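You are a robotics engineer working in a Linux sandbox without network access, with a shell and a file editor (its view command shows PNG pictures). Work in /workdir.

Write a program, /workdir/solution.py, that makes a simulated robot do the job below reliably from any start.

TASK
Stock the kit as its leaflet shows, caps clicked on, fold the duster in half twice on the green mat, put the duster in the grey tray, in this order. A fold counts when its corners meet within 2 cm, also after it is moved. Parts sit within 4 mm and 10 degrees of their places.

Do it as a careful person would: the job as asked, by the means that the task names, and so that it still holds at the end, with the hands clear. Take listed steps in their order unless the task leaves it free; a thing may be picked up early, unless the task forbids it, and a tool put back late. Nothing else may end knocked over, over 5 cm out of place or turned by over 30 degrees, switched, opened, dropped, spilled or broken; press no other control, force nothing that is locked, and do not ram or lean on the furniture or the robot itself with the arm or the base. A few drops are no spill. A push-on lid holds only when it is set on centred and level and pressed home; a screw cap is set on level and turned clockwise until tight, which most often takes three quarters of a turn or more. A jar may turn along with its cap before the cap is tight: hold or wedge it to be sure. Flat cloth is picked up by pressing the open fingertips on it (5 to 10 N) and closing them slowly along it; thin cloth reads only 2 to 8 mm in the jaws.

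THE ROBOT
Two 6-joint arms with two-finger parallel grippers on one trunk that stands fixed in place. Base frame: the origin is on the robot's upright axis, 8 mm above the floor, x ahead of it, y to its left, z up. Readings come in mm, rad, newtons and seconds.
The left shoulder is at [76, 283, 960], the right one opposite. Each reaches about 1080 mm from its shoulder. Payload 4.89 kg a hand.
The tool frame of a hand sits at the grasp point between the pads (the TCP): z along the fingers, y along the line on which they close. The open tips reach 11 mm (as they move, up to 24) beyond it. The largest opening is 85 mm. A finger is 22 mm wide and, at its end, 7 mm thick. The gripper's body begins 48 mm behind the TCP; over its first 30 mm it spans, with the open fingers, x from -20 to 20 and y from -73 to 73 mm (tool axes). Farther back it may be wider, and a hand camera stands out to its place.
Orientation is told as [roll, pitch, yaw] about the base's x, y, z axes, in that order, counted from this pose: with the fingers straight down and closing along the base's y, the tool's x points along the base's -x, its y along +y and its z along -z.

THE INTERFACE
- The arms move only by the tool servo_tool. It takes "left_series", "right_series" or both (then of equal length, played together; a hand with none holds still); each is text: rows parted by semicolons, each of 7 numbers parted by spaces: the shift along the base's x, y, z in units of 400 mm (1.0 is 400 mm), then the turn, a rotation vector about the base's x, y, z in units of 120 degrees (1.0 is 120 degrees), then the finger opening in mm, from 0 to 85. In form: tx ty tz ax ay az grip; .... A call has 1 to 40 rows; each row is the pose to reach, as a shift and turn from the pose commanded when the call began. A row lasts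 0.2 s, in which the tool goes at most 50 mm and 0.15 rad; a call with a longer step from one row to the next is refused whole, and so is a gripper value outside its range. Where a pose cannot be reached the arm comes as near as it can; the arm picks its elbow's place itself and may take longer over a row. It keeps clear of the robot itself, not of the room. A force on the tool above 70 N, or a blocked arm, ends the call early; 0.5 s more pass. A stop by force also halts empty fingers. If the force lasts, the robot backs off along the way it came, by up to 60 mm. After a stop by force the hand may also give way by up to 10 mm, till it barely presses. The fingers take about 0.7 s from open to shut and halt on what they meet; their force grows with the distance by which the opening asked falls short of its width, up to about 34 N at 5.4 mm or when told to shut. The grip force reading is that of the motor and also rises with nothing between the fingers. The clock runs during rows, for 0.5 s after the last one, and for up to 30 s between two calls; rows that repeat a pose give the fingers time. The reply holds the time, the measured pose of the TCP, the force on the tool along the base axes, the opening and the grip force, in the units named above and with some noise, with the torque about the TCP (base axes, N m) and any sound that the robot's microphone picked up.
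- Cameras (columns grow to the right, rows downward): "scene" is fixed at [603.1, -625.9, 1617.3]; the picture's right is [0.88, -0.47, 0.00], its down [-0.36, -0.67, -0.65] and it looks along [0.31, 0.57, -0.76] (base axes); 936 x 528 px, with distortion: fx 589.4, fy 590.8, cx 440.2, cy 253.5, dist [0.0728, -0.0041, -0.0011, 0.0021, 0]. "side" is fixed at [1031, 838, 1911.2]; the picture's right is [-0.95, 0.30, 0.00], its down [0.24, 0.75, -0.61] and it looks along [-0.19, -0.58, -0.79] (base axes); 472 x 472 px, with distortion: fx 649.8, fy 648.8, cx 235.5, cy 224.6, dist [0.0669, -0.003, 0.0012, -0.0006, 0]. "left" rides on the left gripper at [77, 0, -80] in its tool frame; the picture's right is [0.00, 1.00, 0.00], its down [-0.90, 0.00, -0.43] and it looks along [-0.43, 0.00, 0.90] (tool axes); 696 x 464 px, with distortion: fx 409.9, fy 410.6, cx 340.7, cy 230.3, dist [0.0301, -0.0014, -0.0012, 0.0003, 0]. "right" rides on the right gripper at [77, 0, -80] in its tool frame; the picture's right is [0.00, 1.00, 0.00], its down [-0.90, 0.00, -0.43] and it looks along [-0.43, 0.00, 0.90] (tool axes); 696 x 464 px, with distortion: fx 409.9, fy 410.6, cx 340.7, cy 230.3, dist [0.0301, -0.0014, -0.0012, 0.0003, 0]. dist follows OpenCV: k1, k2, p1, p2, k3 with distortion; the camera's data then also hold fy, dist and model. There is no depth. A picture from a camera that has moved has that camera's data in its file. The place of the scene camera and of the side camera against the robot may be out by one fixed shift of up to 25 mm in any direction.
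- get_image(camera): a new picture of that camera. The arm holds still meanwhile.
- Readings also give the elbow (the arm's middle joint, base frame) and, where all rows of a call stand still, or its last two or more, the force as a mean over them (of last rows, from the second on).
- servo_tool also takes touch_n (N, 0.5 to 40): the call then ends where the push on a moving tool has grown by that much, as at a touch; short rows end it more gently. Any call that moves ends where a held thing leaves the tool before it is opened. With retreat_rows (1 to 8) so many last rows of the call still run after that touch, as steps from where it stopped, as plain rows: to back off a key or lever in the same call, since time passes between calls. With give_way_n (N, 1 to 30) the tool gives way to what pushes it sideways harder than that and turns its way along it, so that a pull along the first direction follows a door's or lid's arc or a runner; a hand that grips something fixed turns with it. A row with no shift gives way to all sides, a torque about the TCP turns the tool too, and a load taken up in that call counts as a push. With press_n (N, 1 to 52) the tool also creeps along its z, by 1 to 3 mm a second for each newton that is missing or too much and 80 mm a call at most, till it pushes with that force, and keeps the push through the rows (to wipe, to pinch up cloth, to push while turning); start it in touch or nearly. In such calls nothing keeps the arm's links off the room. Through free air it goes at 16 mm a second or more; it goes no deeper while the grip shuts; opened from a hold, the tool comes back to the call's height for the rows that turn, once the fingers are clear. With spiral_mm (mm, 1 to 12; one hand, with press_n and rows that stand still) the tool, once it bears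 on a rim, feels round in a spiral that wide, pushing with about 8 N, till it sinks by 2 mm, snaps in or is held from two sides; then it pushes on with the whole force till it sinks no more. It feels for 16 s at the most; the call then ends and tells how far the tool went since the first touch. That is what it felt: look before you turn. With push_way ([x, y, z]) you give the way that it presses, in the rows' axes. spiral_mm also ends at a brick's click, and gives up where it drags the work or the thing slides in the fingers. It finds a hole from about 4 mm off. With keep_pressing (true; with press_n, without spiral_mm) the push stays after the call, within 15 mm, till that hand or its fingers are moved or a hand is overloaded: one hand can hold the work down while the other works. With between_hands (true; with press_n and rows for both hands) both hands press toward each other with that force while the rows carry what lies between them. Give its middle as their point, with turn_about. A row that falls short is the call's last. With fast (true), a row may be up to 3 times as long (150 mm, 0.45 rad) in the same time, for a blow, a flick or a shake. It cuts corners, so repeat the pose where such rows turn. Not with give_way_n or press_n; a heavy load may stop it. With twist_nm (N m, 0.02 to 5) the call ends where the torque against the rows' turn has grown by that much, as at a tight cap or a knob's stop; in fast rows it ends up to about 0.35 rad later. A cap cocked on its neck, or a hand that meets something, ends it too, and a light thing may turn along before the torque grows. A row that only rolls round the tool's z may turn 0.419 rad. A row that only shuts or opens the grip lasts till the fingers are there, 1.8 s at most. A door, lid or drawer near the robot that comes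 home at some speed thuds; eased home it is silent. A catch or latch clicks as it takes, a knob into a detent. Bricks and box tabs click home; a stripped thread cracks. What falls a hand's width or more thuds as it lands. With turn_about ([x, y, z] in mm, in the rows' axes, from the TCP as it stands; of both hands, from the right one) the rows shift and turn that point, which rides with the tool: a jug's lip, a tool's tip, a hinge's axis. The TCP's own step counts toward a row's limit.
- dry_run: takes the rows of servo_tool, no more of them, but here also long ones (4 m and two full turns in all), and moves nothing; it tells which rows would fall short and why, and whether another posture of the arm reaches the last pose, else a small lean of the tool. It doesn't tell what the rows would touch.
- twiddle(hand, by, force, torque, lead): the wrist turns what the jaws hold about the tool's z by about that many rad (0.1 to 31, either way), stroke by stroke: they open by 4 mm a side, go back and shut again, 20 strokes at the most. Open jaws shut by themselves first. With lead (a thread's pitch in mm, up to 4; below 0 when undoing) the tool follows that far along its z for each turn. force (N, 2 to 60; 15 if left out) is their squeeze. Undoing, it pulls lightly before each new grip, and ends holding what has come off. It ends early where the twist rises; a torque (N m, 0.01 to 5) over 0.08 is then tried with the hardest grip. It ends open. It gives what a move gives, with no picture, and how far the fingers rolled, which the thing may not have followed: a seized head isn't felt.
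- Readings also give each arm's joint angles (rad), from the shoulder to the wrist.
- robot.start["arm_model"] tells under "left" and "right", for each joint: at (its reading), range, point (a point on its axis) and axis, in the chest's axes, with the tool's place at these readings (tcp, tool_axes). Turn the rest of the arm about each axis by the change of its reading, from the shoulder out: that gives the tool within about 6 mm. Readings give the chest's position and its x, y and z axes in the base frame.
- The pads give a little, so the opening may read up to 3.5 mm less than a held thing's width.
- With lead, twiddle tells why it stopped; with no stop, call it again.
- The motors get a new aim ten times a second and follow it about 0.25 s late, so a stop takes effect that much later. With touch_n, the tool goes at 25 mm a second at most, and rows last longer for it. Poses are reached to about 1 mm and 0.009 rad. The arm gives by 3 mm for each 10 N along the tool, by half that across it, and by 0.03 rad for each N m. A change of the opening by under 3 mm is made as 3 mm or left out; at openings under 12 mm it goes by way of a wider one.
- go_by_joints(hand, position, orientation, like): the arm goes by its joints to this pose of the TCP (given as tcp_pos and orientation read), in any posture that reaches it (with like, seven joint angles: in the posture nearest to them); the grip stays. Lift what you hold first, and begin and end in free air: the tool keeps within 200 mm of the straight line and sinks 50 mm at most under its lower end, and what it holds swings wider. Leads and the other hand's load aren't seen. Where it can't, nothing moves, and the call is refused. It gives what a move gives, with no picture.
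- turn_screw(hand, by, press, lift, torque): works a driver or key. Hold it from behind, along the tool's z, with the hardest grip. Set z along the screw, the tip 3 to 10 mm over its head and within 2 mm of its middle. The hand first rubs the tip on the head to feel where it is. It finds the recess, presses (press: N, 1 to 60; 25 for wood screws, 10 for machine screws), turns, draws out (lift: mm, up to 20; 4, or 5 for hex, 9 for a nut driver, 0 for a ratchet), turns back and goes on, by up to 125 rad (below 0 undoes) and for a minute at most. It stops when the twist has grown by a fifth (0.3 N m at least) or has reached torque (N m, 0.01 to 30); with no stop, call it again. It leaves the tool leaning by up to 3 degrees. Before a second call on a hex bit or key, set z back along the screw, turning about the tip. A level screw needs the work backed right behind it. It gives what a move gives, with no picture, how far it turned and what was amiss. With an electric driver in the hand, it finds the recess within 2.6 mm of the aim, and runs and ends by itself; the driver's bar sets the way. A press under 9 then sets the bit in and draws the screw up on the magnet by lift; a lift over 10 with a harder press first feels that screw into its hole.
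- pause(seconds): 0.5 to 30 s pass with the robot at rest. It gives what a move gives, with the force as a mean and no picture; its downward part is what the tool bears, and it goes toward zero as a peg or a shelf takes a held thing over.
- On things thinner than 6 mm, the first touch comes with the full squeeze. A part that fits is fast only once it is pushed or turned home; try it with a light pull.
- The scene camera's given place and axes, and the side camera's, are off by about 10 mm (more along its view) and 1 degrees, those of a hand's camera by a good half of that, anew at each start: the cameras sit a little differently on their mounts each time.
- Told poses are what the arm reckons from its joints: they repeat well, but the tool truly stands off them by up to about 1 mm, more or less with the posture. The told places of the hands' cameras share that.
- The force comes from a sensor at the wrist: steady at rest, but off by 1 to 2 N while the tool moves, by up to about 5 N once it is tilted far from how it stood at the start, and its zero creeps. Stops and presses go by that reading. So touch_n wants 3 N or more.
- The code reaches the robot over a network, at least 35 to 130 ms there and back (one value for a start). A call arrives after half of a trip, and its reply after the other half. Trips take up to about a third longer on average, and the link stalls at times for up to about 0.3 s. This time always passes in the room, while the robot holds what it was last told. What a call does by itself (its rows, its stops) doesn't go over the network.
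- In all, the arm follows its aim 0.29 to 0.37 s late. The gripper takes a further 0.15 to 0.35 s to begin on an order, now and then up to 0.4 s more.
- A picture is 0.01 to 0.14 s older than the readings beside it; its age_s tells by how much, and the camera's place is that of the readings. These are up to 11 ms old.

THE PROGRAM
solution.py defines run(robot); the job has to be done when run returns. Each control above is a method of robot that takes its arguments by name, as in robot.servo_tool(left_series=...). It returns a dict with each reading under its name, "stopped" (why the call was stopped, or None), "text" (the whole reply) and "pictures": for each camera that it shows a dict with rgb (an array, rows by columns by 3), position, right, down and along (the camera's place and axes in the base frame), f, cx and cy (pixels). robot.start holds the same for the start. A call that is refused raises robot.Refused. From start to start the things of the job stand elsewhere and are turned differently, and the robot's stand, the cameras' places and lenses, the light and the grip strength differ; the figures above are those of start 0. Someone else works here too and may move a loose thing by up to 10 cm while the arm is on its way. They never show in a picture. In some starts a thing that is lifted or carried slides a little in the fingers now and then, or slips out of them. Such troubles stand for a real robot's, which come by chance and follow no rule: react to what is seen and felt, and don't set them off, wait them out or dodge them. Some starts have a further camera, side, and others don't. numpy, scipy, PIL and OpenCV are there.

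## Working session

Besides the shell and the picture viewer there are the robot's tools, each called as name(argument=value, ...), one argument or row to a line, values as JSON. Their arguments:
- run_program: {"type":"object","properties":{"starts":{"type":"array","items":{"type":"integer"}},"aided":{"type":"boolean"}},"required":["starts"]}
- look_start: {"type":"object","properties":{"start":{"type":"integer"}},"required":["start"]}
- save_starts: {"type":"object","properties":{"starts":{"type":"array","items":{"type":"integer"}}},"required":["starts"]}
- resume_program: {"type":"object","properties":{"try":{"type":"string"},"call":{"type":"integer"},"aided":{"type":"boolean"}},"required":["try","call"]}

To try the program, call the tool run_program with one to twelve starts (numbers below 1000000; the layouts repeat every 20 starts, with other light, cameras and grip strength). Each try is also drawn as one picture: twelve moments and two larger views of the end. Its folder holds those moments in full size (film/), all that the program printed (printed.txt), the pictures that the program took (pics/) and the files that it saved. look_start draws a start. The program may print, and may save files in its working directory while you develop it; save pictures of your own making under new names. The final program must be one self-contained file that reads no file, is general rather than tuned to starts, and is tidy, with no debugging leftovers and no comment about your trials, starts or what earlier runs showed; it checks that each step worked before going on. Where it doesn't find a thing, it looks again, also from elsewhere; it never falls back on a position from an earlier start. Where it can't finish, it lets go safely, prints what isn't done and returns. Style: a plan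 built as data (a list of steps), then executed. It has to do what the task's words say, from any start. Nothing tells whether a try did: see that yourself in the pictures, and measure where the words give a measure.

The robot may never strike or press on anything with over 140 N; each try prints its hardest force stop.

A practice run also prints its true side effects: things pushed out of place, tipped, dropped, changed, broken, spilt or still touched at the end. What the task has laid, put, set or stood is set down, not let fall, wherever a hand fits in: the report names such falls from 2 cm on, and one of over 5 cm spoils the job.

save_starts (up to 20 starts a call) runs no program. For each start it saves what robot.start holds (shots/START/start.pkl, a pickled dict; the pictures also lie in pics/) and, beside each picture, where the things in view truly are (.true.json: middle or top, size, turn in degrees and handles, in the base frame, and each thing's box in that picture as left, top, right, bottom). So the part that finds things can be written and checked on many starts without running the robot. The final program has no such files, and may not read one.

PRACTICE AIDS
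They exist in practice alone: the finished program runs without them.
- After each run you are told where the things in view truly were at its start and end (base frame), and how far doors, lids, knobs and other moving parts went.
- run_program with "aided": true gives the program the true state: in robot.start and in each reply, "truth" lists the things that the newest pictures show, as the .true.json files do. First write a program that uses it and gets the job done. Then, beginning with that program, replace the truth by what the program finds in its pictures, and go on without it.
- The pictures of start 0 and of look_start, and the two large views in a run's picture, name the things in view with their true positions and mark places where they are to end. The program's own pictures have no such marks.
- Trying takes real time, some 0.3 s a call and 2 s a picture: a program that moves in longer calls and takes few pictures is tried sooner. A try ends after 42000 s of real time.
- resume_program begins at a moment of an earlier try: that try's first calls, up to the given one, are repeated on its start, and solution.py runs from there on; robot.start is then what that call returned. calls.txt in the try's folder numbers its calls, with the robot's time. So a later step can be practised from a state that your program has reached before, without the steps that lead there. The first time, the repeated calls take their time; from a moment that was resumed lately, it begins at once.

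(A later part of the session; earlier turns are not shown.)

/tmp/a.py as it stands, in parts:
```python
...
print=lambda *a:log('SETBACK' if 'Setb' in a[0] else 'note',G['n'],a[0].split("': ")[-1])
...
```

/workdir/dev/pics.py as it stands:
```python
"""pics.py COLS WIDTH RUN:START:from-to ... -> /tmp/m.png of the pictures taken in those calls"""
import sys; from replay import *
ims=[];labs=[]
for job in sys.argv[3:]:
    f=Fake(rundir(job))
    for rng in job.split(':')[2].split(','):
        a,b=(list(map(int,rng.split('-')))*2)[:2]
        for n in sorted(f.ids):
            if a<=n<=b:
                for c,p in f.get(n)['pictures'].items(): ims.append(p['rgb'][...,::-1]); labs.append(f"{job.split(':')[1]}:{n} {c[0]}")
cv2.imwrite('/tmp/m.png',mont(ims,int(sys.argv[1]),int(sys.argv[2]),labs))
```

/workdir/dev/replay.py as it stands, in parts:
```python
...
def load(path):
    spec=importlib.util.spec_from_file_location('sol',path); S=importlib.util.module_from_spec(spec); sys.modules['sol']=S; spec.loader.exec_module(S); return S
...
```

View /tmp/m.png

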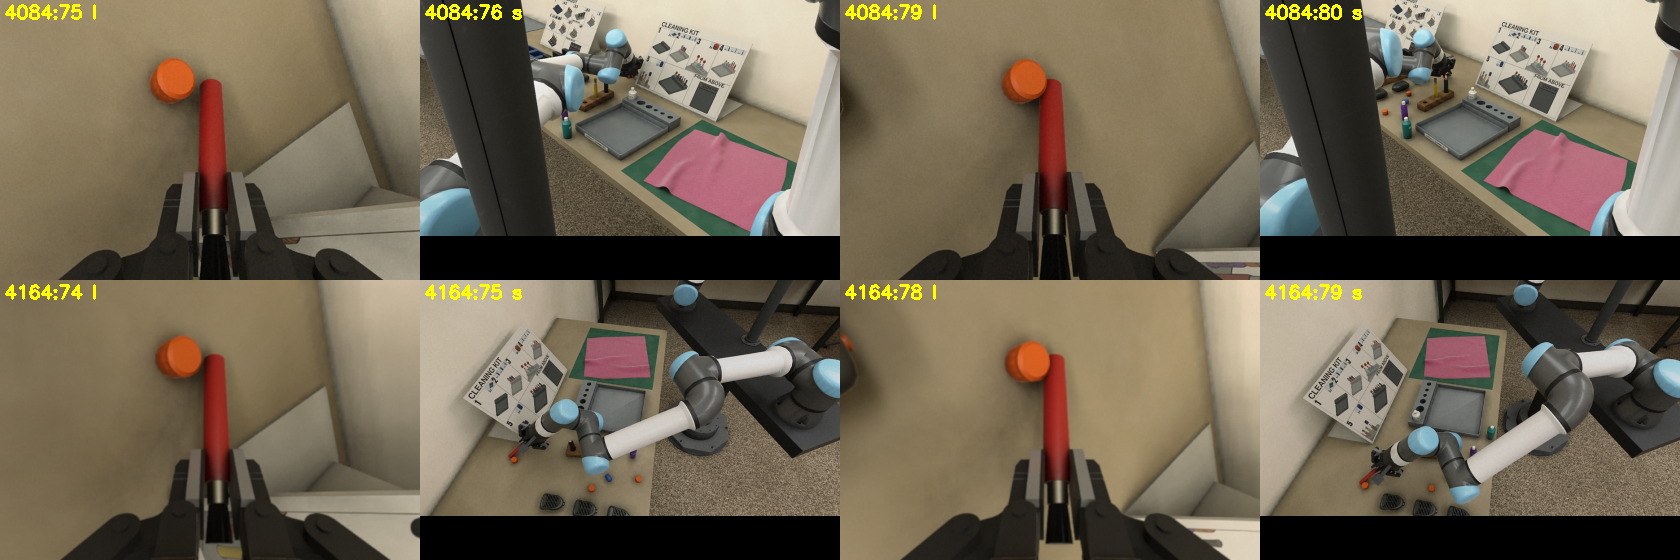

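run_program(
  starts=[5000,5001,5002,5003,5005,5006,5007,5009,5011,5016,5018,53],
  aided=true,
)

```text
start 5000: the program ran to its end; ended at 743 s after 436 calls; force stops 0; side effects: none; picture: runs/088_start5000/film.png
truly, at the start (base frame, mm): contact cleaner bottle middle [766.0, 436.0, 782.0], turned -110.0 degrees; screen cleaner bottle middle [599.0, 446.0, 782.0], turned 166.0 degrees; swab tube middle [533.0, 359.0, 782.0], turned -170.0 degrees; soft brush middle [786.0, 356.0, 800.0], turned -92.0 degrees; brass brush middle [846.0, 354.0, 800.0], turned -92.0 degrees; contact pen middle [906.0, 352.0, 797.0], turned -92.0 degrees; bottle cap middle [528.0, 241.0, 751.0], turned 13.0 degrees; bottle cap middle [571.0, 516.0, 751.0], turned 161.0 degrees; bottle cap middle [637.0, 372.0, 751.0], turned 155.0 degrees; pen cap middle [583.0, 360.0, 751.0], turned -120.0 degrees; duster middle [753.0, -199.0, 745.0], its own corners [[556.0, -75.0, 744.0], [620.0, -396.0, 744.0], [946.0, -318.0, 744.0], [885.0, -23.0, 744.0]], 97% lying open; green mat top [753.0, -199.0, 743.0], turned -89.0 degrees; grey tray top [680.0, 159.0, 746.0], turned -89.0 degrees; small microphone middle [582.0, 572.0, 757.0], turned -92.0 degrees; small microphone middle [693.0, 575.0, 757.0], turned -87.0 degrees; spare battery pack middle [564.0, 692.0, 785.0], turned -89.0 degrees
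truly, at the end (base frame, mm): contact cleaner bottle middle [828.0, 256.0, 790.0], turned -74.0 degrees; screen cleaner bottle middle [829.0, 211.0, 790.0], turned 76.0 degrees; swab tube middle [830.0, 169.0, 790.0], turned 100.0 degrees; soft brush middle [831.0, 134.0, 802.0], turned -171.0 degrees; brass brush middle [832.0, 102.0, 802.0], turned -158.0 degrees; contact pen middle [832.0, 67.0, 799.0], turned -177.0 degrees; bottle cap middle [829.0, 211.0, 827.0], turned -35.0 degrees; bottle cap middle [828.0, 256.0, 827.0], turned 71.0 degrees; bottle cap middle [830.0, 169.0, 827.0], turned 84.0 degrees; pen cap middle [832.0, 67.0, 841.0], turned -91.0 degrees; duster middle [675.0, 153.0, 750.0], its own corners [[611.0, 64.0, 747.0], [606.0, 60.0, 751.0], [612.0, 59.0, 750.0], [616.0, 61.0, 748.0]], 26% lying open; green mat top [753.0, -199.0, 743.0], turned -89.0 degrees; grey tray top [680.0, 159.0, 746.0], turned -89.0 degrees; spare battery pack middle [564.0, 692.0, 785.0], turned -89.0 degrees; small microphone middle [582.0, 572.0, 757.0], turned -92.0 degrees; spare battery pack middle [668.0, 694.0, 785.0], turned -89.0 degrees

start 5001: the program ran to its end; ended at 728 s after 452 calls; force stops 0; side effects: none; picture: runs/088_start5001/film.png
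truly, at the start (base frame, mm): contact cleaner bottle middle [485.0, 470.0, 772.0], turned 19.0 degrees; screen cleaner bottle middle [426.0, 365.0, 772.0], turned 105.0 degrees; swab tube middle [719.0, 436.0, 772.0], turned 166.0 degrees; soft brush middle [657.0, 338.0, 790.0], turned -74.0 degrees; brass brush middle [715.0, 355.0, 790.0], turned -74.0 degrees; contact pen middle [773.0, 372.0, 787.0], turned -74.0 degrees; bottle cap middle [758.0, 480.0, 741.0], turned -77.0 degrees; bottle cap middle [663.0, 447.0, 741.0], turned 92.0 degrees; bottle cap middle [477.0, 319.0, 741.0], turned 87.0 degrees; pen cap middle [581.0, 407.0, 741.0], turned 158.0 degrees; duster middle [745.0, -162.0, 735.0], its own corners [[536.0, -59.0, 734.0], [633.0, -371.0, 734.0], [950.0, -260.0, 734.0], [858.0, 28.0, 734.0]], 96% lying open; green mat top [731.0, -179.0, 733.0], turned -83.0 degrees; grey tray top [621.0, 170.0, 736.0], turned -83.0 degrees; small microphone middle [479.0, 570.0, 747.0], turned -86.0 degrees; small microphone middle [590.0, 585.0, 747.0], turned -81.0 degrees; brush holder middle [715.0, 355.0, 746.0], turned -74.0 degrees
truly, at the end (base frame, mm): contact cleaner bottle middle [757.0, 282.0, 780.0], turned -6.0 degrees; screen cleaner bottle middle [763.0, 237.0, 780.0], turned 27.0 degrees; swab tube middle [769.0, 195.0, 780.0], turned 124.0 degrees; soft brush middle [774.0, 161.0, 792.0], turned -145.0 degrees; brass brush middle [778.0, 129.0, 792.0], turned -133.0 degrees; contact pen middle [782.0, 94.0, 789.0], turned -148.0 degrees; bottle cap middle [763.0, 237.0, 818.0], turned -146.0 degrees; bottle cap middle [757.0, 282.0, 818.0], turned 38.0 degrees; bottle cap middle [769.0, 195.0, 818.0], turned 15.0 degrees; pen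 cap middle [782.0, 94.0, 831.0], turned 147.0 degrees; duster middle [614.0, 163.0, 740.0], its own corners [[559.0, 68.0, 737.0], [554.0, 64.0, 742.0], [559.0, 65.0, 740.0], [564.0, 67.0, 739.0]], 26% lying open; green mat top [731.0, -179.0, 733.0], turned -83.0 degrees; grey tray top [621.0, 170.0, 736.0], turned -83.0 degrees; small microphone middle [479.0, 570.0, 747.0], turned -86.0 degrees; spare battery pack middle [448.0, 687.0, 775.0], turned -83.0 degrees; spare battery pack middle [500.0, 694.0, 775.0], turned -83.0 degrees

start 5002: the program ran to its end; ended at 688 s after 408 calls; force stops 0; side effects: none; picture: runs/088_start5002/film.png
truly, at the start (base frame, mm): contact cleaner bottle middle [813.0, 485.0, 776.0], turned -166.0 degrees; screen cleaner bottle middle [927.0, 416.0, 776.0], turned 39.0 degrees; swab tube middle [887.0, 474.0, 776.0], turned 114.0 degrees; soft brush middle [786.0, 331.0, 794.0], turned -92.0 degrees; brass brush middle [846.0, 329.0, 794.0], turned -92.0 degrees; contact pen middle [906.0, 327.0, 791.0], turned -92.0 degrees; bottle cap middle [672.0, 409.0, 745.0], turned -81.0 degrees; bottle cap middle [752.0, 422.0, 745.0], turned -167.0 degrees; bottle cap middle [617.0, 511.0, 745.0], turned 50.0 degrees; pen cap middle [598.0, 316.0, 745.0], turned -172.0 degrees; duster middle [728.0, -177.0, 738.0], its own corners [[548.0, -30.0, 738.0], [573.0, -356.0, 737.0], [906.0, -318.0, 737.0], [881.0, -18.0, 737.0]], 96% lying open; green mat top [728.0, -202.0, 736.0], turned -94.0 degrees; grey tray top [687.0, 162.0, 740.0], turned -94.0 degrees; small microphone middle [624.0, 582.0, 751.0], turned -97.0 degrees; cleaning kit middle [719.0, 159.0, 756.0], turned -94.0 degrees; small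 microphone middle [736.0, 574.0, 751.0], turned -92.0 degrees
truly, at the end (base frame, mm): contact cleaner bottle middle [842.0, 246.0, 784.0], turned 158.0 degrees; screen cleaner bottle middle [839.0, 200.0, 784.0], turned -27.0 degrees; swab tube middle [837.0, 158.0, 784.0], turned 13.0 degrees; soft brush middle [834.0, 123.0, 796.0], turned -177.0 degrees; brass brush middle [832.0, 91.0, 796.0], turned -158.0 degrees; contact pen middle [830.0, 55.0, 793.0], turned -171.0 degrees; bottle cap middle [842.0, 246.0, 821.0], turned -137.0 degrees; bottle cap middle [839.0, 200.0, 821.0], turned 114.0 degrees; bottle cap middle [837.0, 158.0, 821.0], turned -45.0 degrees; pen cap middle [830.0, 55.0, 835.0], turned -116.0 degrees; duster middle [679.0, 152.0, 743.0], its own corners [[602.0, 71.0, 741.0], [601.0, 67.0, 745.0], [607.0, 66.0, 744.0], [609.0, 70.0, 743.0]], 26% lying open; green mat top [728.0, -202.0, 736.0], turned -94.0 degrees; grey tray top [687.0, 162.0, 740.0], turned -94.0 degrees; small microphone middle [624.0, 582.0, 751.0], turned -97.0 degrees; spare battery pack middle [616.0, 702.0, 779.0], turned -94.0 degrees; spare battery pack middle [668.0, 699.0, 779.0], turned -94.0 degrees

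start 5003: the program ran to its end; ended at 832 s after 491 calls; force stops 0; side effects: none; picture: runs/088_start5003/film.png
truly, at the start (base frame, mm): contact cleaner bottle middle [672.0, 282.0, 784.0], turned -55.0 degrees; screen cleaner bottle middle [850.0, 323.0, 784.0], turned 22.0 degrees; swab tube middle [835.0, 204.0, 784.0], turned -166.0 degrees; soft brush middle [767.0, 159.0, 802.0], turned -101.0 degrees; brass brush middle [826.0, 148.0, 802.0], turned -101.0 degrees; contact pen middle [885.0, 136.0, 799.0], turned -101.0 degrees; bottle cap middle [530.0, 245.0, 753.0], turned -75.0 degrees; bottle cap middle [705.0, 203.0, 753.0], turned -37.0 degrees; bottle cap middle [719.0, 327.0, 753.0], turned 9.0 degrees; pen cap middle [578.0, 196.0, 753.0], turned 5.0 degrees; duster middle [636.0, -323.0, 746.0], its own corners [[477.0, -153.0, 746.0], [457.0, -480.0, 745.0], [793.0, -487.0, 745.0], [808.0, -186.0, 745.0]], 96% lying open; green mat top [628.0, -344.0, 744.0], turned -102.0 degrees; grey tray top [636.0, 22.0, 748.0], turned -102.0 degrees; cleaning kit middle [668.0, 15.0, 764.0], turned -102.0 degrees; small microphone middle [632.0, 447.0, 758.0], turned -105.0 degrees; brush holder middle [826.0, 148.0, 758.0], turned -101.0 degrees
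truly, at the end (base frame, mm): contact cleaner bottle middle [800.0, 85.0, 792.0], turned -115.0 degrees; screen cleaner bottle middle [792.0, 39.0, 792.0], turned -49.0 degrees; swab tube middle [783.0, -1.0, 792.0], turned 33.0 degrees; soft brush middle [776.0, -35.0, 804.0], turned -173.0 degrees; brass brush middle [769.0, -67.0, 804.0], turned 175.0 degrees; contact pen middle [763.0, -102.0, 801.0], turned -17.0 degrees; bottle cap middle [792.0, 39.0, 829.0], turned -141.0 degrees; bottle cap middle [800.0, 85.0, 829.0], turned -91.0 degrees; bottle cap middle [783.0, -1.0, 829.0], turned -62.0 degrees; pen cap middle [763.0, -102.0, 842.0], turned -161.0 degrees; duster middle [628.0, 15.0, 751.0], its own corners [[541.0, -54.0, 749.0], [539.0, -58.0, 753.0], [545.0, -58.0, 752.0], [548.0, -57.0, 750.0]], 26% lying open; green mat top [628.0, -344.0, 744.0], turned -102.0 degrees; grey tray top [635.0, 22.0, 748.0], turned -101.0 degrees; spare battery pack middle [641.0, 567.0, 787.0], turned -102.0 degrees; spare battery pack middle [692.0, 557.0, 787.0], turned -102.0 degrees; small microphone middle [632.0, 447.0, 758.0], turned -105.0 degrees

start 5005: the program ran to its end; ended at 664 s after 393 calls; force stops 0; side effects: none; picture: runs/088_start5005/film.png
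truly, at the start (base frame, mm): contact cleaner bottle middle [393.0, 719.0, 775.0], turned 56.0 degrees; screen cleaner bottle middle [656.0, 662.0, 775.0], turned -172.0 degrees; swab tube middle [569.0, 651.0, 775.0], turned 145.0 degrees; soft brush middle [552.0, 573.0, 793.0], turned -75.0 degrees; brass brush middle [610.0, 588.0, 793.0], turned -75.0 degrees; contact pen middle [668.0, 604.0, 790.0], turned -75.0 degrees; bottle cap middle [373.0, 446.0, 744.0], turned 172.0 degrees; bottle cap middle [611.0, 733.0, 744.0], turned 28.0 degrees; bottle cap middle [478.0, 615.0, 744.0], turned -98.0 degrees; pen cap middle [445.0, 561.0, 744.0], turned 56.0 degrees; duster middle [699.0, 55.0, 737.0], its own corners [[478.0, 130.0, 737.0], [616.0, -167.0, 736.0], [915.0, -14.0, 736.0], [786.0, 258.0, 736.0]], 97% lying open; green mat top [690.0, 63.0, 735.0], turned -76.0 degrees; grey tray top [542.0, 397.0, 739.0], turned -76.0 degrees; small microphone middle [357.0, 779.0, 750.0], turned -79.0 degrees; brush holder middle [610.0, 588.0, 749.0], turned -75.0 degrees; cleaning kit middle [574.0, 405.0, 755.0], turned -76.0 degrees
truly, at the end (base frame, mm): contact cleaner bottle middle [666.0, 524.0, 783.0], turned -4.0 degrees; screen cleaner bottle middle [676.0, 479.0, 783.0], turned -142.0 degrees; swab tube middle [687.0, 438.0, 783.0], turned 8.0 degrees; soft brush middle [695.0, 406.0, 795.0], turned -165.0 degrees; brass brush middle [702.0, 374.0, 795.0], turned -153.0 degrees; contact pen middle [711.0, 339.0, 792.0], turned -170.0 degrees; bottle cap middle [687.0, 438.0, 820.0], turned -135.0 degrees; bottle cap middle [676.0, 479.0, 820.0], turned 57.0 degrees; bottle cap middle [666.0, 524.0, 820.0], turned -62.0 degrees; pen cap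 middle [711.0, 339.0, 834.0], turned -112.0 degrees; duster middle [538.0, 387.0, 742.0], its own corners [[492.0, 286.0, 740.0], [491.0, 282.0, 745.0], [495.0, 284.0, 743.0], [497.0, 286.0, 741.0]], 26% lying open; green mat top [690.0, 63.0, 735.0], turned -76.0 degrees; grey tray top [542.0, 397.0, 739.0], turned -76.0 degrees; brush holder middle [610.0, 588.0, 749.0], turned -75.0 degrees; cleaning kit middle [574.0, 405.0, 755.0], turned -76.0 degrees; small microphone middle [357.0, 779.0, 750.0], turned -79.0 degrees

start 5006: the program ran to its end; ended at 656 s after 400 calls; force stops 0; side effects: none; picture: runs/088_start5006/film.png
truly, at the start (base frame, mm): contact cleaner bottle middle [486.0, 418.0, 777.0], turned -43.0 degrees; screen cleaner bottle middle [600.0, 381.0, 777.0], turned -76.0 degrees; swab tube middle [594.0, 468.0, 777.0], turned -179.0 degrees; soft brush middle [688.0, 391.0, 795.0], turned -73.0 degrees; brass brush middle [746.0, 409.0, 795.0], turned -73.0 degrees; contact pen middle [803.0, 426.0, 792.0], turned -73.0 degrees; bottle cap middle [674.0, 492.0, 746.0], turned 137.0 degrees; bottle cap middle [507.0, 471.0, 746.0], turned -166.0 degrees; bottle cap middle [501.0, 352.0, 746.0], turned -113.0 degrees; pen cap middle [771.0, 532.0, 746.0], turned -152.0 degrees; duster middle [679.0, -145.0, 739.0], its own corners [[480.0, -22.0, 739.0], [548.0, -343.0, 738.0], [873.0, -261.0, 738.0], [809.0, 33.0, 738.0]], 96% lying open; green mat top [676.0, -158.0, 737.0], turned -87.0 degrees; grey tray top [592.0, 198.0, 741.0], turned -87.0 degrees; small microphone middle [593.0, 614.0, 752.0], turned -85.0 degrees; small microphone middle [481.0, 608.0, 752.0], turned -90.0 degrees; tall battery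 pack middle [615.0, 735.0, 799.0], turned -87.0 degrees
truly, at the end (base frame, mm): contact cleaner bottle middle [737.0, 301.0, 785.0], turned -61.0 degrees; screen cleaner bottle middle [739.0, 255.0, 785.0], turned -155.0 degrees; swab tube middle [741.0, 212.0, 785.0], turned 79.0 degrees; soft brush middle [743.0, 179.0, 797.0], turned -152.0 degrees; brass brush middle [745.0, 146.0, 797.0], turned -145.0 degrees; contact pen middle [747.0, 110.0, 794.0], turned -155.0 degrees; bottle cap middle [737.0, 301.0, 822.0], turned 76.0 degrees; bottle cap middle [739.0, 255.0, 822.0], turned 115.0 degrees; bottle cap middle [741.0, 212.0, 822.0], turned 108.0 degrees; pen cap middle [747.0, 110.0, 836.0], turned -85.0 degrees; duster middle [583.0, 196.0, 744.0], its own corners [[521.0, 107.0, 742.0], [509.0, 112.0, 747.0], [515.0, 106.0, 745.0], [520.0, 108.0, 743.0]], 26% lying open; green mat top [676.0, -158.0, 737.0], turned -87.0 degrees; grey tray top [592.0, 198.0, 741.0], turned -87.0 degrees; small microphone middle [481.0, 608.0, 752.0], turned -90.0 degrees; spare battery pack middle [459.0, 727.0, 780.0], turned -87.0 degrees; spare battery pack middle [511.0, 730.0, 780.0], turned -87.0 degrees

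start 5007: the program ran to its end; ended at 711 s after 426 calls; force stops 0; side effects: none; picture: runs/088_start5007/film.png
truly, at the start (base frame, mm): contact cleaner bottle middle [684.0, 343.0, 780.0], turned -180.0 degrees; screen cleaner bottle middle [878.0, 428.0, 780.0], turned -48.0 degrees; swab tube middle [793.0, 368.0, 780.0], turned 138.0 degrees; soft brush middle [706.0, 282.0, 798.0], turned -99.0 degrees; brass brush middle [765.0, 272.0, 798.0], turned -99.0 degrees; contact pen middle [824.0, 263.0, 795.0], turned -99.0 degrees; bottle cap middle [630.0, 353.0, 749.0], turned 55.0 degrees; bottle cap middle [723.0, 391.0, 749.0], turned -125.0 degrees; bottle cap middle [550.0, 418.0, 749.0], turned -56.0 degrees; pen cap middle [858.0, 322.0, 749.0], turned -59.0 degrees; duster middle [606.0, -241.0, 742.0], its own corners [[437.0, -81.0, 742.0], [438.0, -408.0, 741.0], [773.0, -395.0, 741.0], [770.0, -93.0, 741.0]], 97% lying open; green mat top [604.0, -227.0, 740.0], turned -99.0 degrees; grey tray top [598.0, 138.0, 744.0], turned -99.0 degrees; small microphone middle [577.0, 563.0, 755.0], turned -102.0 degrees; small microphone middle [687.0, 545.0, 755.0], turned -97.0 degrees; tall battery pack middle [735.0, 658.0, 802.0], turned -99.0 degrees
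truly, at the end (base frame, mm): contact cleaner bottle middle [761.0, 207.0, 788.0], turned 161.0 degrees; screen cleaner bottle middle [753.0, 162.0, 788.0], turned -142.0 degrees; swab tube middle [747.0, 120.0, 788.0], turned 36.0 degrees; soft brush middle [741.0, 86.0, 800.0], turned 176.0 degrees; brass brush middle [736.0, 54.0, 800.0], turned -174.0 degrees; contact pen middle [731.0, 19.0, 797.0], turned 166.0 degrees; bottle cap middle [761.0, 207.0, 825.0], turned 83.0 degrees; bottle cap middle [753.0, 162.0, 825.0], turned 61.0 degrees; bottle cap middle [747.0, 120.0, 825.0], turned -147.0 degrees; pen cap middle [731.0, 19.0, 838.0], turned -120.0 degrees; duster middle [592.0, 127.0, 747.0], its own corners [[508.0, 54.0, 745.0], [507.0, 50.0, 749.0], [512.0, 50.0, 748.0], [514.0, 52.0, 746.0]], 26% lying open; green mat top [604.0, -227.0, 740.0], turned -99.0 degrees; grey tray top [598.0, 138.0, 744.0], turned -99.0 degrees; small microphone middle [577.0, 563.0, 755.0], turned -102.0 degrees; spare battery pack middle [581.0, 683.0, 783.0], turned -99.0 degrees; spare battery pack middle [633.0, 675.0, 783.0], turned -99.0 degrees

start 5009: the program ran to its end; ended at 722 s after 430 calls; force stops 0; side effects: none; picture: runs/088_start5009/film.png
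truly, at the start (base frame, mm): contact cleaner bottle middle [551.0, 515.0, 774.0], turned -86.0 degrees; screen cleaner bottle middle [500.0, 499.0, 774.0], turned 10.0 degrees; swab tube middle [519.0, 392.0, 774.0], turned -78.0 degrees; soft brush middle [656.0, 417.0, 792.0], turned -82.0 degrees; brass brush middle [716.0, 425.0, 792.0], turned -82.0 degrees; contact pen middle [775.0, 434.0, 789.0], turned -82.0 degrees; bottle cap middle [563.0, 398.0, 743.0], turned 105.0 degrees; bottle cap middle [408.0, 427.0, 743.0], turned -106.0 degrees; bottle cap middle [701.0, 535.0, 743.0], turned 58.0 degrees; pen cap middle [391.0, 488.0, 743.0], turned 22.0 degrees; duster middle [684.0, -113.0, 737.0], its own corners [[473.0, -15.0, 736.0], [578.0, -325.0, 736.0], [891.0, -205.0, 736.0], [792.0, 80.0, 736.0]], 96% lying open; green mat top [690.0, -104.0, 735.0], turned -83.0 degrees; grey tray top [583.0, 246.0, 738.0], turned -83.0 degrees; brush holder middle [716.0, 425.0, 748.0], turned -82.0 degrees; small microphone middle [556.0, 661.0, 749.0], turned -81.0 degrees; small microphone middle [668.0, 674.0, 749.0], turned -79.0 degrees
truly, at the end (base frame, mm): contact cleaner bottle middle [721.0, 358.0, 782.0], turned -145.0 degrees; screen cleaner bottle middle [726.0, 312.0, 782.0], turned -81.0 degrees; swab tube middle [732.0, 270.0, 782.0], turned -168.0 degrees; soft brush middle [736.0, 236.0, 794.0], turned -160.0 degrees; brass brush middle [739.0, 204.0, 794.0], turned -155.0 degrees; contact pen middle [743.0, 169.0, 791.0], turned -160.0 degrees; bottle cap middle [726.0, 312.0, 820.0], turned -28.0 degrees; bottle cap middle [732.0, 270.0, 820.0], turned -172.0 degrees; bottle cap middle [721.0, 358.0, 820.0], turned -10.0 degrees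; pen cap middle [743.0, 169.0, 833.0], turned -120.0 degrees; duster middle [575.0, 235.0, 742.0], its own corners [[508.0, 144.0, 739.0], [512.0, 139.0, 744.0], [516.0, 141.0, 743.0], [516.0, 145.0, 741.0]], 26% lying open; green mat top [690.0, -104.0, 735.0], turned -83.0 degrees; grey tray top [583.0, 246.0, 738.0], turned -83.0 degrees; small microphone middle [445.0, 648.0, 749.0], turned -86.0 degrees; small microphone middle [556.0, 661.0, 749.0], turned -81.0 degrees; spare battery pack middle [416.0, 765.0, 777.0], turned -83.0 degrees

start 5011: the program ran to its end; ended at 659 s after 396 calls; force stops 0; side effects: none; picture: runs/088_start5011/film.png
truly, at the start (base frame, mm): contact cleaner bottle middle [669.0, 621.0, 774.0], turned -77.0 degrees; screen cleaner bottle middle [433.0, 568.0, 774.0], turned 1.0 degrees; swab tube middle [505.0, 443.0, 774.0], turned -102.0 degrees; soft brush middle [621.0, 439.0, 792.0], turned -58.0 degrees; brass brush middle [672.0, 471.0, 792.0], turned -58.0 degrees; contact pen middle [723.0, 503.0, 789.0], turned -58.0 degrees; bottle cap middle [434.0, 512.0, 743.0], turned -92.0 degrees; bottle cap middle [534.0, 544.0, 743.0], turned -16.0 degrees; bottle cap middle [609.0, 572.0, 743.0], turned 38.0 degrees; pen cap middle [611.0, 626.0, 743.0], turned 29.0 degrees; duster middle [755.0, -78.0, 736.0], its own corners [[537.0, 3.0, 736.0], [666.0, -298.0, 735.0], [969.0, -154.0, 735.0], [848.0, 122.0, 735.0]], 97% lying open; green mat top [756.0, -78.0, 734.0], turned -77.0 degrees; grey tray top [611.0, 258.0, 738.0], turned -77.0 degrees; small microphone middle [429.0, 642.0, 748.0], turned -80.0 degrees; small microphone middle [538.0, 667.0, 748.0], turned -75.0 degrees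; spare battery pack middle [437.0, 767.0, 777.0], turned -77.0 degrees
truly, at the end (base frame, mm): contact cleaner bottle middle [735.0, 383.0, 782.0], turned -101.0 degrees; screen cleaner bottle middle [745.0, 339.0, 782.0], turned -102.0 degrees; swab tube middle [755.0, 298.0, 782.0], turned 168.0 degrees; soft brush middle [763.0, 264.0, 794.0], turned -130.0 degrees; brass brush middle [771.0, 233.0, 794.0], turned -123.0 degrees; contact pen middle [778.0, 198.0, 791.0], turned -138.0 degrees; bottle cap middle [755.0, 298.0, 819.0], turned -177.0 degrees; bottle cap middle [735.0, 383.0, 819.0], turned -82.0 degrees; bottle cap middle [745.0, 339.0, 819.0], turned -59.0 degrees; pen cap middle [778.0, 198.0, 832.0], turned -118.0 degrees; duster middle [605.0, 248.0, 741.0], its own corners [[555.0, 150.0, 738.0], [551.0, 146.0, 743.0], [555.0, 147.0, 742.0], [558.0, 149.0, 740.0]], 26% lying open; green mat top [756.0, -78.0, 734.0], turned -77.0 degrees; grey tray top [611.0, 258.0, 738.0], turned -77.0 degrees; small microphone middle [429.0, 642.0, 748.0], turned -80.0 degrees; small microphone middle [538.0, 667.0, 748.0], turned -75.0 degrees; spare battery pack middle [386.0, 755.0, 777.0], turned -77.0 degrees

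start 5016: the program ran to its end; ended at 681 s after 393 calls; force stops 0; side effects: none; picture: runs/088_start5016/film.png
truly, at the start (base frame, mm): contact cleaner bottle middle [683.0, 311.0, 784.0], turned -150.0 degrees; screen cleaner bottle middle [835.0, 400.0, 784.0], turned 3.0 degrees; swab tube middle [979.0, 285.0, 784.0], turned 10.0 degrees; soft brush middle [781.0, 259.0, 802.0], turned -94.0 degrees; brass brush middle [840.0, 255.0, 802.0], turned -94.0 degrees; contact pen middle [900.0, 251.0, 799.0], turned -94.0 degrees; bottle cap middle [718.0, 427.0, 753.0], turned -1.0 degrees; bottle cap middle [713.0, 383.0, 753.0], turned 153.0 degrees; bottle cap middle [619.0, 307.0, 753.0], turned -80.0 degrees; pen cap middle [809.0, 332.0, 753.0], turned -10.0 degrees; duster middle [706.0, -277.0, 746.0], its own corners [[535.0, -119.0, 746.0], [540.0, -446.0, 745.0], [875.0, -428.0, 745.0], [868.0, -127.0, 745.0]], 97% lying open; green mat top [707.0, -277.0, 744.0], turned -99.0 degrees; grey tray top [700.0, 89.0, 748.0], turned -99.0 degrees; small microphone middle [677.0, 513.0, 759.0], turned -102.0 degrees; spare battery pack middle [681.0, 634.0, 787.0], turned -99.0 degrees; spare battery pack middle [733.0, 626.0, 787.0], turned -99.0 degrees
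truly, at the end (base frame, mm): contact cleaner bottle middle [863.0, 158.0, 792.0], turned -162.0 degrees; screen cleaner bottle middle [856.0, 113.0, 792.0], turned -81.0 degrees; swab tube middle [849.0, 72.0, 792.0], turned -92.0 degrees; soft brush middle [843.0, 37.0, 804.0], turned -178.0 degrees; brass brush middle [838.0, 6.0, 804.0], turned 171.0 degrees; contact pen middle [833.0, -30.0, 801.0], turned -25.0 degrees; bottle cap middle [863.0, 158.0, 829.0], turned -109.0 degrees; bottle cap middle [856.0, 113.0, 829.0], turned 80.0 degrees; bottle cap middle [849.0, 72.0, 829.0], turned -157.0 degrees; pen cap middle [833.0, -30.0, 842.0], turned -167.0 degrees; duster middle [695.0, 83.0, 751.0], its own corners [[619.0, 5.0, 749.0], [612.0, 4.0, 751.0], [616.0, 1.0, 750.0], [623.0, 2.0, 750.0]], 26% lying open; green mat top [707.0, -277.0, 744.0], turned -99.0 degrees; grey tray top [700.0, 89.0, 748.0], turned -99.0 degrees; spare battery pack middle [681.0, 634.0, 787.0], turned -99.0 degrees; small microphone middle [677.0, 513.0, 759.0], turned -102.0 degrees; spare battery pack middle [733.0, 626.0, 787.0], turned -99.0 degrees

start 5018: the program ran to its end; ended at 687 s after 410 calls; force stops 0; side effects: none; picture: runs/088_start5018/film.png
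truly, at the start (base frame, mm): contact cleaner bottle middle [480.0, 579.0, 776.0], turned 156.0 degrees; screen cleaner bottle middle [450.0, 515.0, 776.0], turned 2.0 degrees; swab tube middle [609.0, 621.0, 776.0], turned -115.0 degrees; soft brush middle [535.0, 520.0, 794.0], turned -93.0 degrees; brass brush middle [595.0, 517.0, 794.0], turned -93.0 degrees; contact pen middle [655.0, 514.0, 791.0], turned -93.0 degrees; bottle cap middle [356.0, 443.0, 745.0], turned 29.0 degrees; bottle cap middle [484.0, 643.0, 745.0], turned -59.0 degrees; bottle cap middle [719.0, 586.0, 745.0], turned 130.0 degrees; pen cap middle [746.0, 483.0, 745.0], turned 56.0 degrees; duster middle [649.0, -11.0, 739.0], its own corners [[436.0, 83.0, 738.0], [546.0, -225.0, 738.0], [858.0, -100.0, 738.0], [755.0, 183.0, 738.0]], 96% lying open; green mat top [645.0, -25.0, 737.0], turned -81.0 degrees; grey tray top [522.0, 319.0, 740.0], turned -81.0 degrees; brush holder middle [595.0, 517.0, 750.0], turned -93.0 degrees; cleaning kit middle [553.0, 325.0, 756.0], turned -81.0 degrees; small microphone middle [365.0, 714.0, 751.0], turned -84.0 degrees
truly, at the end (base frame, mm): contact cleaner bottle middle [654.0, 436.0, 784.0], turned 168.0 degrees; screen cleaner bottle middle [662.0, 391.0, 784.0], turned 51.0 degrees; swab tube middle [668.0, 349.0, 784.0], turned 136.0 degrees; brass brush middle [680.0, 284.0, 796.0], turned -170.0 degrees; contact pen middle [686.0, 249.0, 793.0], turned -178.0 degrees; bottle cap middle [662.0, 391.0, 821.0], turned 89.0 degrees; bottle cap middle [654.0, 436.0, 821.0], turned 165.0 degrees; pen cap middle [686.0, 249.0, 835.0], turned -61.0 degrees; duster middle [517.0, 308.0, 744.0], its own corners [[460.0, 214.0, 741.0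], [459.0, 209.0, 746.0], [463.0, 210.0, 744.0], [465.0, 212.0, 743.0]], 26% lying open; green mat top [645.0, -25.0, 737.0], turned -81.0 degrees; grey tray top [522.0, 319.0, 740.0], turned -81.0 degrees; brush holder middle [595.0, 517.0, 750.0], turned -93.0 degrees; small microphone middle [475.0, 732.0, 751.0], turned -79.0 degrees; small microphone middle [365.0, 714.0, 751.0], turned -84.0 degrees; small microphone middle [586.0, 751.0, 751.0], turned -77.0 degrees; tall battery pack middle [484.0, 855.0, 798.0], turned -81.0 degrees

start 53: the program ran to its end; ended at 728 s after 415 calls; force stops 0; side effects: none; picture: runs/088_start53/film.png
truly, at the start (base frame, mm): contact cleaner bottle middle [957.0, 414.0, 767.0], turned 115.0 degrees; screen cleaner bottle middle [807.0, 367.0, 767.0], turned -23.0 degrees; swab tube middle [1098.0, 319.0, 767.0], turned -154.0 degrees; soft brush middle [945.0, 252.0, 785.0], turned -97.0 degrees; brass brush middle [1004.0, 245.0, 785.0], turned -97.0 degrees; contact pen middle [1064.0, 237.0, 782.0], turned -97.0 degrees; bottle cap middle [914.0, 328.0, 736.0], turned 20.0 degrees; bottle cap middle [781.0, 437.0, 736.0], turned 105.0 degrees; bottle cap middle [789.0, 284.0, 736.0], turned -23.0 degrees; pen cap middle [1016.0, 309.0, 736.0], turned -173.0 degrees; duster middle [845.0, -266.0, 729.0], its own corners [[677.0, -105.0, 729.0], [675.0, -432.0, 728.0], [1011.0, -421.0, 728.0], [1010.0, -119.0, 728.0]], 97% lying open; green mat top [846.0, -266.0, 727.0], turned -100.0 degrees; grey tray top [846.0, 100.0, 731.0], turned -100.0 degrees; small microphone middle [831.0, 525.0, 742.0], turned -103.0 degrees; spare battery pack middle [837.0, 645.0, 770.0], turned -100.0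 degrees; spare battery pack middle [889.0, 636.0, 770.0], turned -100.0 degrees
truly, at the end (base frame, mm): contact cleaner bottle middle [1009.0, 166.0, 775.0], turned 127.0 degrees; screen cleaner bottle middle [1002.0, 120.0, 775.0], turned 68.0 degrees; swab tube middle [994.0, 80.0, 775.0], turned 144.0 degrees; soft brush middle [989.0, 46.0, 787.0], turned -68.0 degrees; brass brush middle [983.0, 15.0, 787.0], turned -97.0 degrees; contact pen middle [976.0, -21.0, 784.0], turned -71.0 degrees; bottle cap middle [1009.0, 166.0, 812.0], turned -4.0 degrees; bottle cap middle [994.0, 80.0, 812.0], turned 34.0 degrees; bottle cap middle [1002.0, 120.0, 812.0], turned -77.0 degrees; pen cap middle [976.0, -21.0, 826.0], turned -136.0 degrees; duster middle [836.0, 93.0, 735.0], its own corners [[758.0, 20.0, 732.0], [748.0, 26.0, 737.0], [749.0, 16.0, 734.0], [752.0, 20.0, 733.0]], 26% lying open; green mat top [846.0, -266.0, 727.0], turned -100.0 degrees; grey tray top [846.0, 100.0, 731.0], turned -100.0 degrees
```

```bash
cd /workdir; for d in runs/088_*; do echo -n "${d#runs/088_start}: "; grep "^insp" $d/log.txt | sed -E 's/.* (f1 [0-9]+ [0-9]+ all [0-9]+).*/\1;/' | tr '\n' ' '; grep "SETBACK\|FAIL\|done" $d/log.txt | cut -c1-110 | tr '\n' '|'; echo " snaps $(grep -c 'heard: snap' $d/log.txt) maxprice $(grep '^ take' $d/log.txt | sed -E 's/.*price ([0-9.]+).*/\1/' | sort -n | tail -1)"; done
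```

```text
5000: f1 9 10 all 340; f1 7 6 all 13; f1 6 6 all 10; SETBACK 55 the left hand was held up: stopped in row 7 (left hand): the held thing left the tool; the commande|note 435 The job is done.| snaps 4 maxprice 8.4
5001: f1 9 8 all 339; f1 7 5 all 10; f1 5 5 all 11; SETBACK 277 the pen cap is not in the jaws|note 451 The job is done.| snaps 4 maxprice 8.2
5002: f1 12 12 all 339; f1 9 5 all 14; f1 7 6 all 9; note 407 The job is done.| snaps 4 maxprice 16.2
5003: f1 11 13 all 340; f1 11 7 all 15; f1 8 6 all 10; SETBACK 110 the bottle cap is not in the jaws|SETBACK 204 the bottle cap does not go into its place|note 490 The job is done.| snaps 4 maxprice 10.2
5005: f1 9 13 all 340; f1 6 6 all 12; f1 5 5 all 8; note 392 The job is done.| snaps 4 maxprice 8.8
5006: f1 9 7 all 339; f1 2 8 all 9; f1 2 9 all 14; note 399 The job is done.| snaps 4 maxprice 7.2
5007: f1 9 8 all 340; f1 7 5 all 11; f1 6 5 all 8; SETBACK 134 the bottle cap is not in the jaws|note 425 The job is done.| snaps 4 maxprice 8.3
5009: f1 11 13 all 340; f1 9 6 all 13; f1 8 5 all 9; SETBACK 148 the bottle cap is not in the jaws|note 429 The job is done.| snaps 4 maxprice 8.0
5011: f1 13 9 all 339; f1 5 6 all 12; f1 4 4 all 8; note 395 The job is done.| snaps 4 maxprice 10.5
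5016: f1 11 8 all 340; f1 4 5 all 12; f1 5 5 all 11; note 392 The job is done.| snaps 4 maxprice 9.7
5018: f1 10 8 all 340; f1 10 5 all 13; f1 6 5 all 7; note 409 The job is done.| snaps 4 maxprice 7.7
53: f1 332 333 all 473; f1 11 8 all 341; f1 16 11 all 22; f1 6 18 all 23; note 414 The job is done.| snaps 4 maxprice 24.5
```

```bash
cd /workdir; grep "^insp\|^note\|pinch\|wad" runs/088_start53/log.txt | cut -c1-135; cat > /tmp/mv.py <<'E'
import pickle,numpy as np
for s,n,name in ((5001,277,'pen cap'),(5003,110,'bottle cap'),(5007,134,'bottle cap'),(5009,148,'bottle cap')):
    rec=pickle.load(open(f'/workdir/runs/088_start{s}/rec.pkl','rb')); prev=None; out=[]
    for k in range(n-10,n+25):
        c=sorted(tuple(int(v) for v in t['centre'][:2]) for t in rec[k][2].get('truth',[]) if t['name']==name)
        if len(c)==(1 if name=='pen cap' else 3):
            if prev and (d:=max(min(np.hypot(*np.subtract(a,b)) for b in prev) for a in c))>4: out.append((k-n,rec[k][0],round(d),'F',np.round(rec[k][2]['left_ft_force']).tolist()))
            prev=c
    print(s,out)
E
python3 /tmp/mv.py; awk '/ take 1[5-9]/,/SETBACK 204/' runs/088_start5003/log.txt | grep -v "stopped in" | cut -c1-150; rm -f /tmp/m.png; cd dev; python3 pics.py 3 420 088:5018:396-409
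```

```text
insp 305 own [[-234,152,1],[-162,-177,1],[164,-104,1],[94,200,1]] f1 332 333 all 473 top 17 open 0.99 sides [335,331,310,328] err [[2,-
note c3,0
note c5,3
 pinch 314 left 3.1 [-69. 176.   0.]
note gath 23 true_len 306
 pinch 323 right 2.7 [   3. -137.    0.]
insp 334 own [[-200,203,2],[-203,-137,2],[-196,-139,1],[-193,195,1]] f1 11 8 all 341 top 11 open 0.51 sides [338,167,335,168] err [[1,-
note p -3
note p 19.5
 pinch 348 left 2.0 [-203.   33.    0.]
 pinch 358 right 3.7 [-53.  31.   0.]
insp 370 own [[-123,16,1],[-135,10,2],[-145,14,2],[-139,18,1]] f1 16 11 all 22 top 32 open 0.25 sides [162,165,168,167] err [[3,1],[2,0
note N [-10,6] =22= [[-12,-6],[-22,-1],[-15,2]]
note c-2,1
 pinch 384 left 4.4 [-127.  153.    0.]
note c-5,1
 pinch 391 right 4.1 [ -3. 151.   0.]
insp 401 own [[-134,267,5],[-151,282,10],[-145,266,6],[-141,268,5]] f1 6 18 all 23 top 25 open 0.26 sides [168,166,169,167] err [[1,1],
note N [-6,18] =23= [[-15,17],[-11,0],[-6,2]]
note N [0,0] =13= [[-10,5],[-9,-5],[-6,0]]
note 414 The job is done.
5001 [(-4, 'servo_tool', 60, 'F', [-1.0, -3.0, 2.0])]
5003 [(-4, 'servo_tool', 51, 'F', [-0.0, 1.0, -0.0])]
5007 [(-1, 'servo_tool', 53, 'F', [0.0, -0.0, 0.0])]
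5009 [(-4, 'servo_tool', 71, 'F', [-0.0, -0.0, 1.0])]
 take 177 bottle cap price 0.5 lean 0.0 0.0 [ 1.2  0.2 -0.3] tilt 0/0 21.6 23.2
  track 180 1 [0.79 0.84 0.68 0.16 0.   0.  ] [ 0.27  1.64 -0.49] -0.2 [ 0.  -0.1 -0.5] tilt 0/0 held [ 1.1 -3.3 11.2] tilt 1/0
  lower 182 23.3 [ 1.8 -3.4 11.8] tilt 2/0
     ! 184 the left tool went since the first touch: [0.3, 0.0, -8.2]
     ! 185 the left tool went since the first touch: [-1.7, -3.6, -0.4]
  track 189 1 [1.   0.68 0.61 0.32 0.   0.  ] [ 1.29  1.12 -0.49] 0.0 [-0.  -0.1 -0.5] tilt 0/0 held [ 0.7 -2.9  9.5] tilt 2/0
  lower 191 20.2 [ 1.5 -3.4  9.7] tilt 4/1
     ! 193 the left tool went since the first touch: [0.3, -0.8, -7.8]
     ! 194 the left tool went since the first touch: [-5.7, 2.3, 0.3]
  track 198 1 [0.7  0.57 0.43 0.35 0.   0.  ] [ 1.46  0.47 -0.49] -0.8 [ 0.1 -0.2 -0.5] tilt 0/0 held [ 0.6 -3.3  9.2] tilt 5/0
  lower 200 19.7 [ 1.5 -3.   9.2] tilt 6/0 yaw -57.0/-117
     ! 202 the left tool went since the first touch: [0.4, 0.3, -7.4]
     ! 203 the left tool went since the first touch: [-7.0, -2.9, 0.4]
SETBACK 204 the bottle cap does not go into its place
```

View /tmp/m.png

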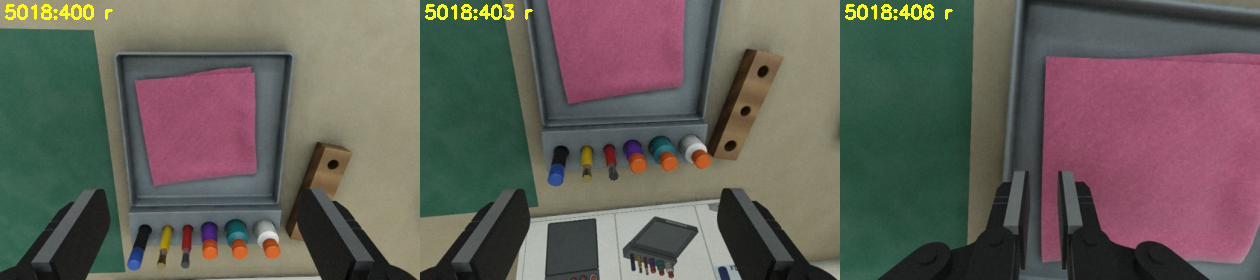

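```bash
cd /workdir; for d in runs/088_* runs/076_* runs/077_*; do echo -n "${d#runs/}: $(grep 'note gath' $d/log.txt | awk '{printf "%s/%s ",$3,$5}') p $(grep 'note p' $d/log.txt | awk '{printf "%s ",$3}')| "; done; echo; sed -n '1,14p;191,214p;267,361p' src/70_cloth.py; rm -f /tmp/m.png; cd dev; python3 pics.py 4 400 088:53:315-374
```

```text
088_start5000: 26/304  p -3 18.0 | 088_start5001: 28/305  p -3 21.875 17.0 | 088_start5002: 29/303  p -3 16.5 | 088_start5003: 28/303  p -3 15.5 | 088_start5005: 29/303  p -3 16.75 | 088_start5006: 27/303  p -3 20.25 | 088_start5007: 25/306  p -3 18.25 | 088_start5009: 29/303  p -3 15.75 | 088_start5011: 27/303  p -3 17.75 | 088_start5016: 29/303  p -3 18.625 | 088_start5018: 29/304  p -3 20.25 | 088_start53: 23/306  p -3 19.5 | 076_start2005:  p 23.25 17.625 | 077_start1016:  p 21.0 18.875 | 
# -------------------------------------------------------------------------------- the duster

MAT_SEARCH = [(60, -360), (60, -620), (-150, -360), (300, -420)]
MAT_MARGIN, SIDE_PLAY, CORNER_PLAY = 10, 35, 20
LANE = -10
CLOTH_IN_JAWS, WAD_IN_JAWS, MOST_GATHERED = 0.8, 6, 39
SIDE_INSET, FAR_INSET, PLEAT_HEIGHT = 7, 15, 17
# The strip of the lower layer that a pinch needs bare, and how far an upper one that hides it juts.
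BARE_STRIP, OVERHANG = 18, 3
# How far the left wrist leans back and sideways where the hands are close together.
LEAN_AWAY, ROLL_AWAY = 0.38, 0.55
# The way (ahead, up) on which a hanging duster is laid down, in shares of its hanging length.
SLOPE = np.array([(0, 1.1), (0.2, 1), (0.42, 0.83), (0.8, 0.42), (1.03, 0.2)])

    def stroke(self, hand, spot, drift):
        """Slides the cloth that lies uppermost at a spot."""
        self.rig.opening[hand] = 14
        self.move({hand: [spot + 50 * Z, spot + 18 * Z]})
        self.rub(hand, [14] * 7, drift, 4)
        self.rig.shift(hand, 40 * Z)

    def pinch(self, hand, tips, inward, sweep=0, squeezes=3):
        """Pinches up cloth, farther in at each try; gives the fingertips' pose that holds it."""
        rig, opening = self.rig, self.rig.opening[hand]
        for force in (7, 9, 10):
            self.move({hand: [tips + 16 * Z]})
            self.rub(hand, [*np.arange(opening, 11, -4), 0], sweep * inward, force)
            for _ in range(squeezes):
                if rig.width(hand) > WAD_IN_JAWS:
                    rig.send({hand: [(10 * Z, 0 * Z, gap) for gap in (0, 0, 15)]})
                    self.rub(hand, [15, 0], 0 * Z, force)
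            if rig.width(hand) > CLOTH_IN_JAWS:
                return tips + sweep * inward
            rig.shift(hand, 25 * Z)
            rig.grip(hand, opening)
            tips += 4 * inward
        raise Setback(f"the {hand} hand gets no hold of the duster")

    def take_side(self, hand):
        """Pinches the open duster half way along that hand's side."""
        ahead, leftward, _ = centred(self.corners).R.T
        middle = (self.corners + self.corners[::-1])[HANDS.index(hand)] / 2 + 1.5 * ahead
        self.rig.opening[hand], outward = 40, SIDE[hand] * leftward
        inset = Pose(-SIDE_INSET * outward, turn(Z * bearing(-outward)) @ DOWN)
        shot = self.look_from(hand, inset + middle + (80 * Z - 5 * outward))
        spot = level_tips(hand, inset + edge_near(shot, middle, outward))
        return self.pinch(hand, spot, -outward)

    def check_pleat(self, tips):
        """Sees that the left hand has gathered one pleat only; if not, smooths that side again."""
        ahead, leftward, _ = centred(self.corners).R.T
        shots = self.overview(Pose(tips.p, turn(Z * bearing(leftward))), [0], 460, 0.7)
        corners = patch_corners(shots, self.mat, "pink")
        gathered = self.size - sides(corners)[3]
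        if gathered > MOST_GATHERED:
            self.rig.park("right")
            self.rig.send({"left": [(12 * Z, 0 * Z, gap) for gap in (0, 0, 40)]})
            self.rig.shift("left", 40 * Z)
            for corner, way in zip(corners[::3], (-ahead, ahead)):
                spot = Pose(corner - 60 * way - 25 * leftward, tips.R)
                self.stroke("left", spot, way * (gathered / 2 + 3))
            raise Setback("the left hand has gathered too much of the duster")

    def fold_once(self):
        """Lifts the duster by its middle and lays it down double, its open side near."""
        self.expect([1, 1], "spread out")
        self.draw_near()
        self.check_unmoved()
        border = self.mat_size / 2 - MAT_MARGIN
        open_side = self.mat + self.mat.R @ [-border, border - self.size / 2, 0]
        lack = max(shortfall("left", open_side.p) + 10, 0)
        open_side += self.mat.R @ [-min(lack, 45), min(lack / 2, 14), 0]
        end, = course(open_side, (self.size / 2 - PLEAT_HEIGHT, 0))
        left = self.take_side("left")
        self.check_pleat(left)
        spine = self.couple(left, self.take_side("right"), self.size - 2 * SIDE_INSET)
        self.lay_double(spine, end, 45)
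        self.leave(*course(end, (6, 15)), 26)
        self.inspect(*course(end, (-self.size / 5, 0)))
        self.expect([1, 0.5] * 2, "folded in half")

    def take_open_side(self, middle, axes):
        """Strokes the upper layer back at the middle of the open side and pinches the lower one."""
        rig, (ahead, leftward, _) = self.rig, axes.T
        for attempt in range(6):
            rig.opening["left"] = 36
            shot = self.look_from("left", Pose(middle + 40 * ahead + 60 * Z, leant(axes, -0.15)))
            edge = between(*(edge_near(shot, middle + y * leftward, -ahead, 9) for y in (15, -15)))
            middle, gap = edge.p, overlap_gap(shot, edge.p, ahead)
            if not -4 - attempt < gap - BARE_STRIP < 2 + attempt / 2:
                self.move({"left": [level_tips("left", Pose(edge([50, 0, 20]), leant(edge.R)))]})
                self.rub("left", [36] * 7, (BARE_STRIP - gap) * ahead, 4)
            else:
                spot = Pose(middle + min(gap - BARE_STRIP, 2) * ahead, leant(edge.R))
                tips = self.pinch("left", level_tips("left", spot), ahead)
                shot = self.look_from("left", tips + (40 * Z + 6 * ahead))
                if not np.any(shot.at(shot.mask("pink"), edge(lattice([7], [-25, 25], [0]))) > 0.5):
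                    return tips.p
                self.move({"left": [tips + 10 * Z]})
                self.rub("left", [0, *range(12, 41, 4)], 0 * Z, 4)
            rig.shift("left", 25 * Z)
        raise Setback("the left hand gets no hold of the lower layer")

    def take_middle(self):
        """Pinches both layers of the once folded duster half way along its two long sides."""
        rig, side = self.rig, between(*self.corners[:2])
        axes, ahead = side.R, side.R @ X
        far = side(X * sides(self.corners)[1::2].mean())
        rig.park("right")
        near = self.take_open_side(side.p, axes)
        aside = level_tips("left", Pose(near, leant(axes, LEAN_AWAY))).R
        self.move({"left": [Pose(near + 7 * Z, aside)]})
        rig.opening["right"] = 36
        shot = self.look_from("right", Pose(far + 40 * ahead + 70 * Z, leant(axes)))
        spot = Pose(edge_near(shot, far, ahead) - FAR_INSET * ahead, leant(axes))
        right = self.pinch("right", spot, -ahead, squeezes=0)
        left = Pose(near, turn(-ahead * ROLL_AWAY) @ aside)
        return self.couple(left, right, norm(near - right.p) + 7)

    def fold_again(self):
        """Lifts the duster by its middle and lays it down double, its spine toward the tray."""
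        self.expect([1, 0.5] * 2, "folded in half")
        border = self.mat_size / 2 - MAT_MARGIN
        lane = np.clip(self.mat.inverse(self.bench.kit.p)[0] + LANE, self.size / 4 - border, 0)
        end = self.mat @ Pose(np.array([lane, border - 33, 0]), turn(Z * np.pi / 2))
        self.lay_double(self.take_middle(), end, 75)
        self.grips["left"] = self.grips["left"].turned(-Y * ROLL_AWAY, 0 * Z)
        self.carry(course(end, (0, 12)), 10)
        self.leave(*course(end, (6, 15)), 26)
        self.inspect(Pose(end(X * -self.size / 5), self.mat.R))
        self.expect([0.5] * 4, "folded twice")
        self.square_up(0)
```

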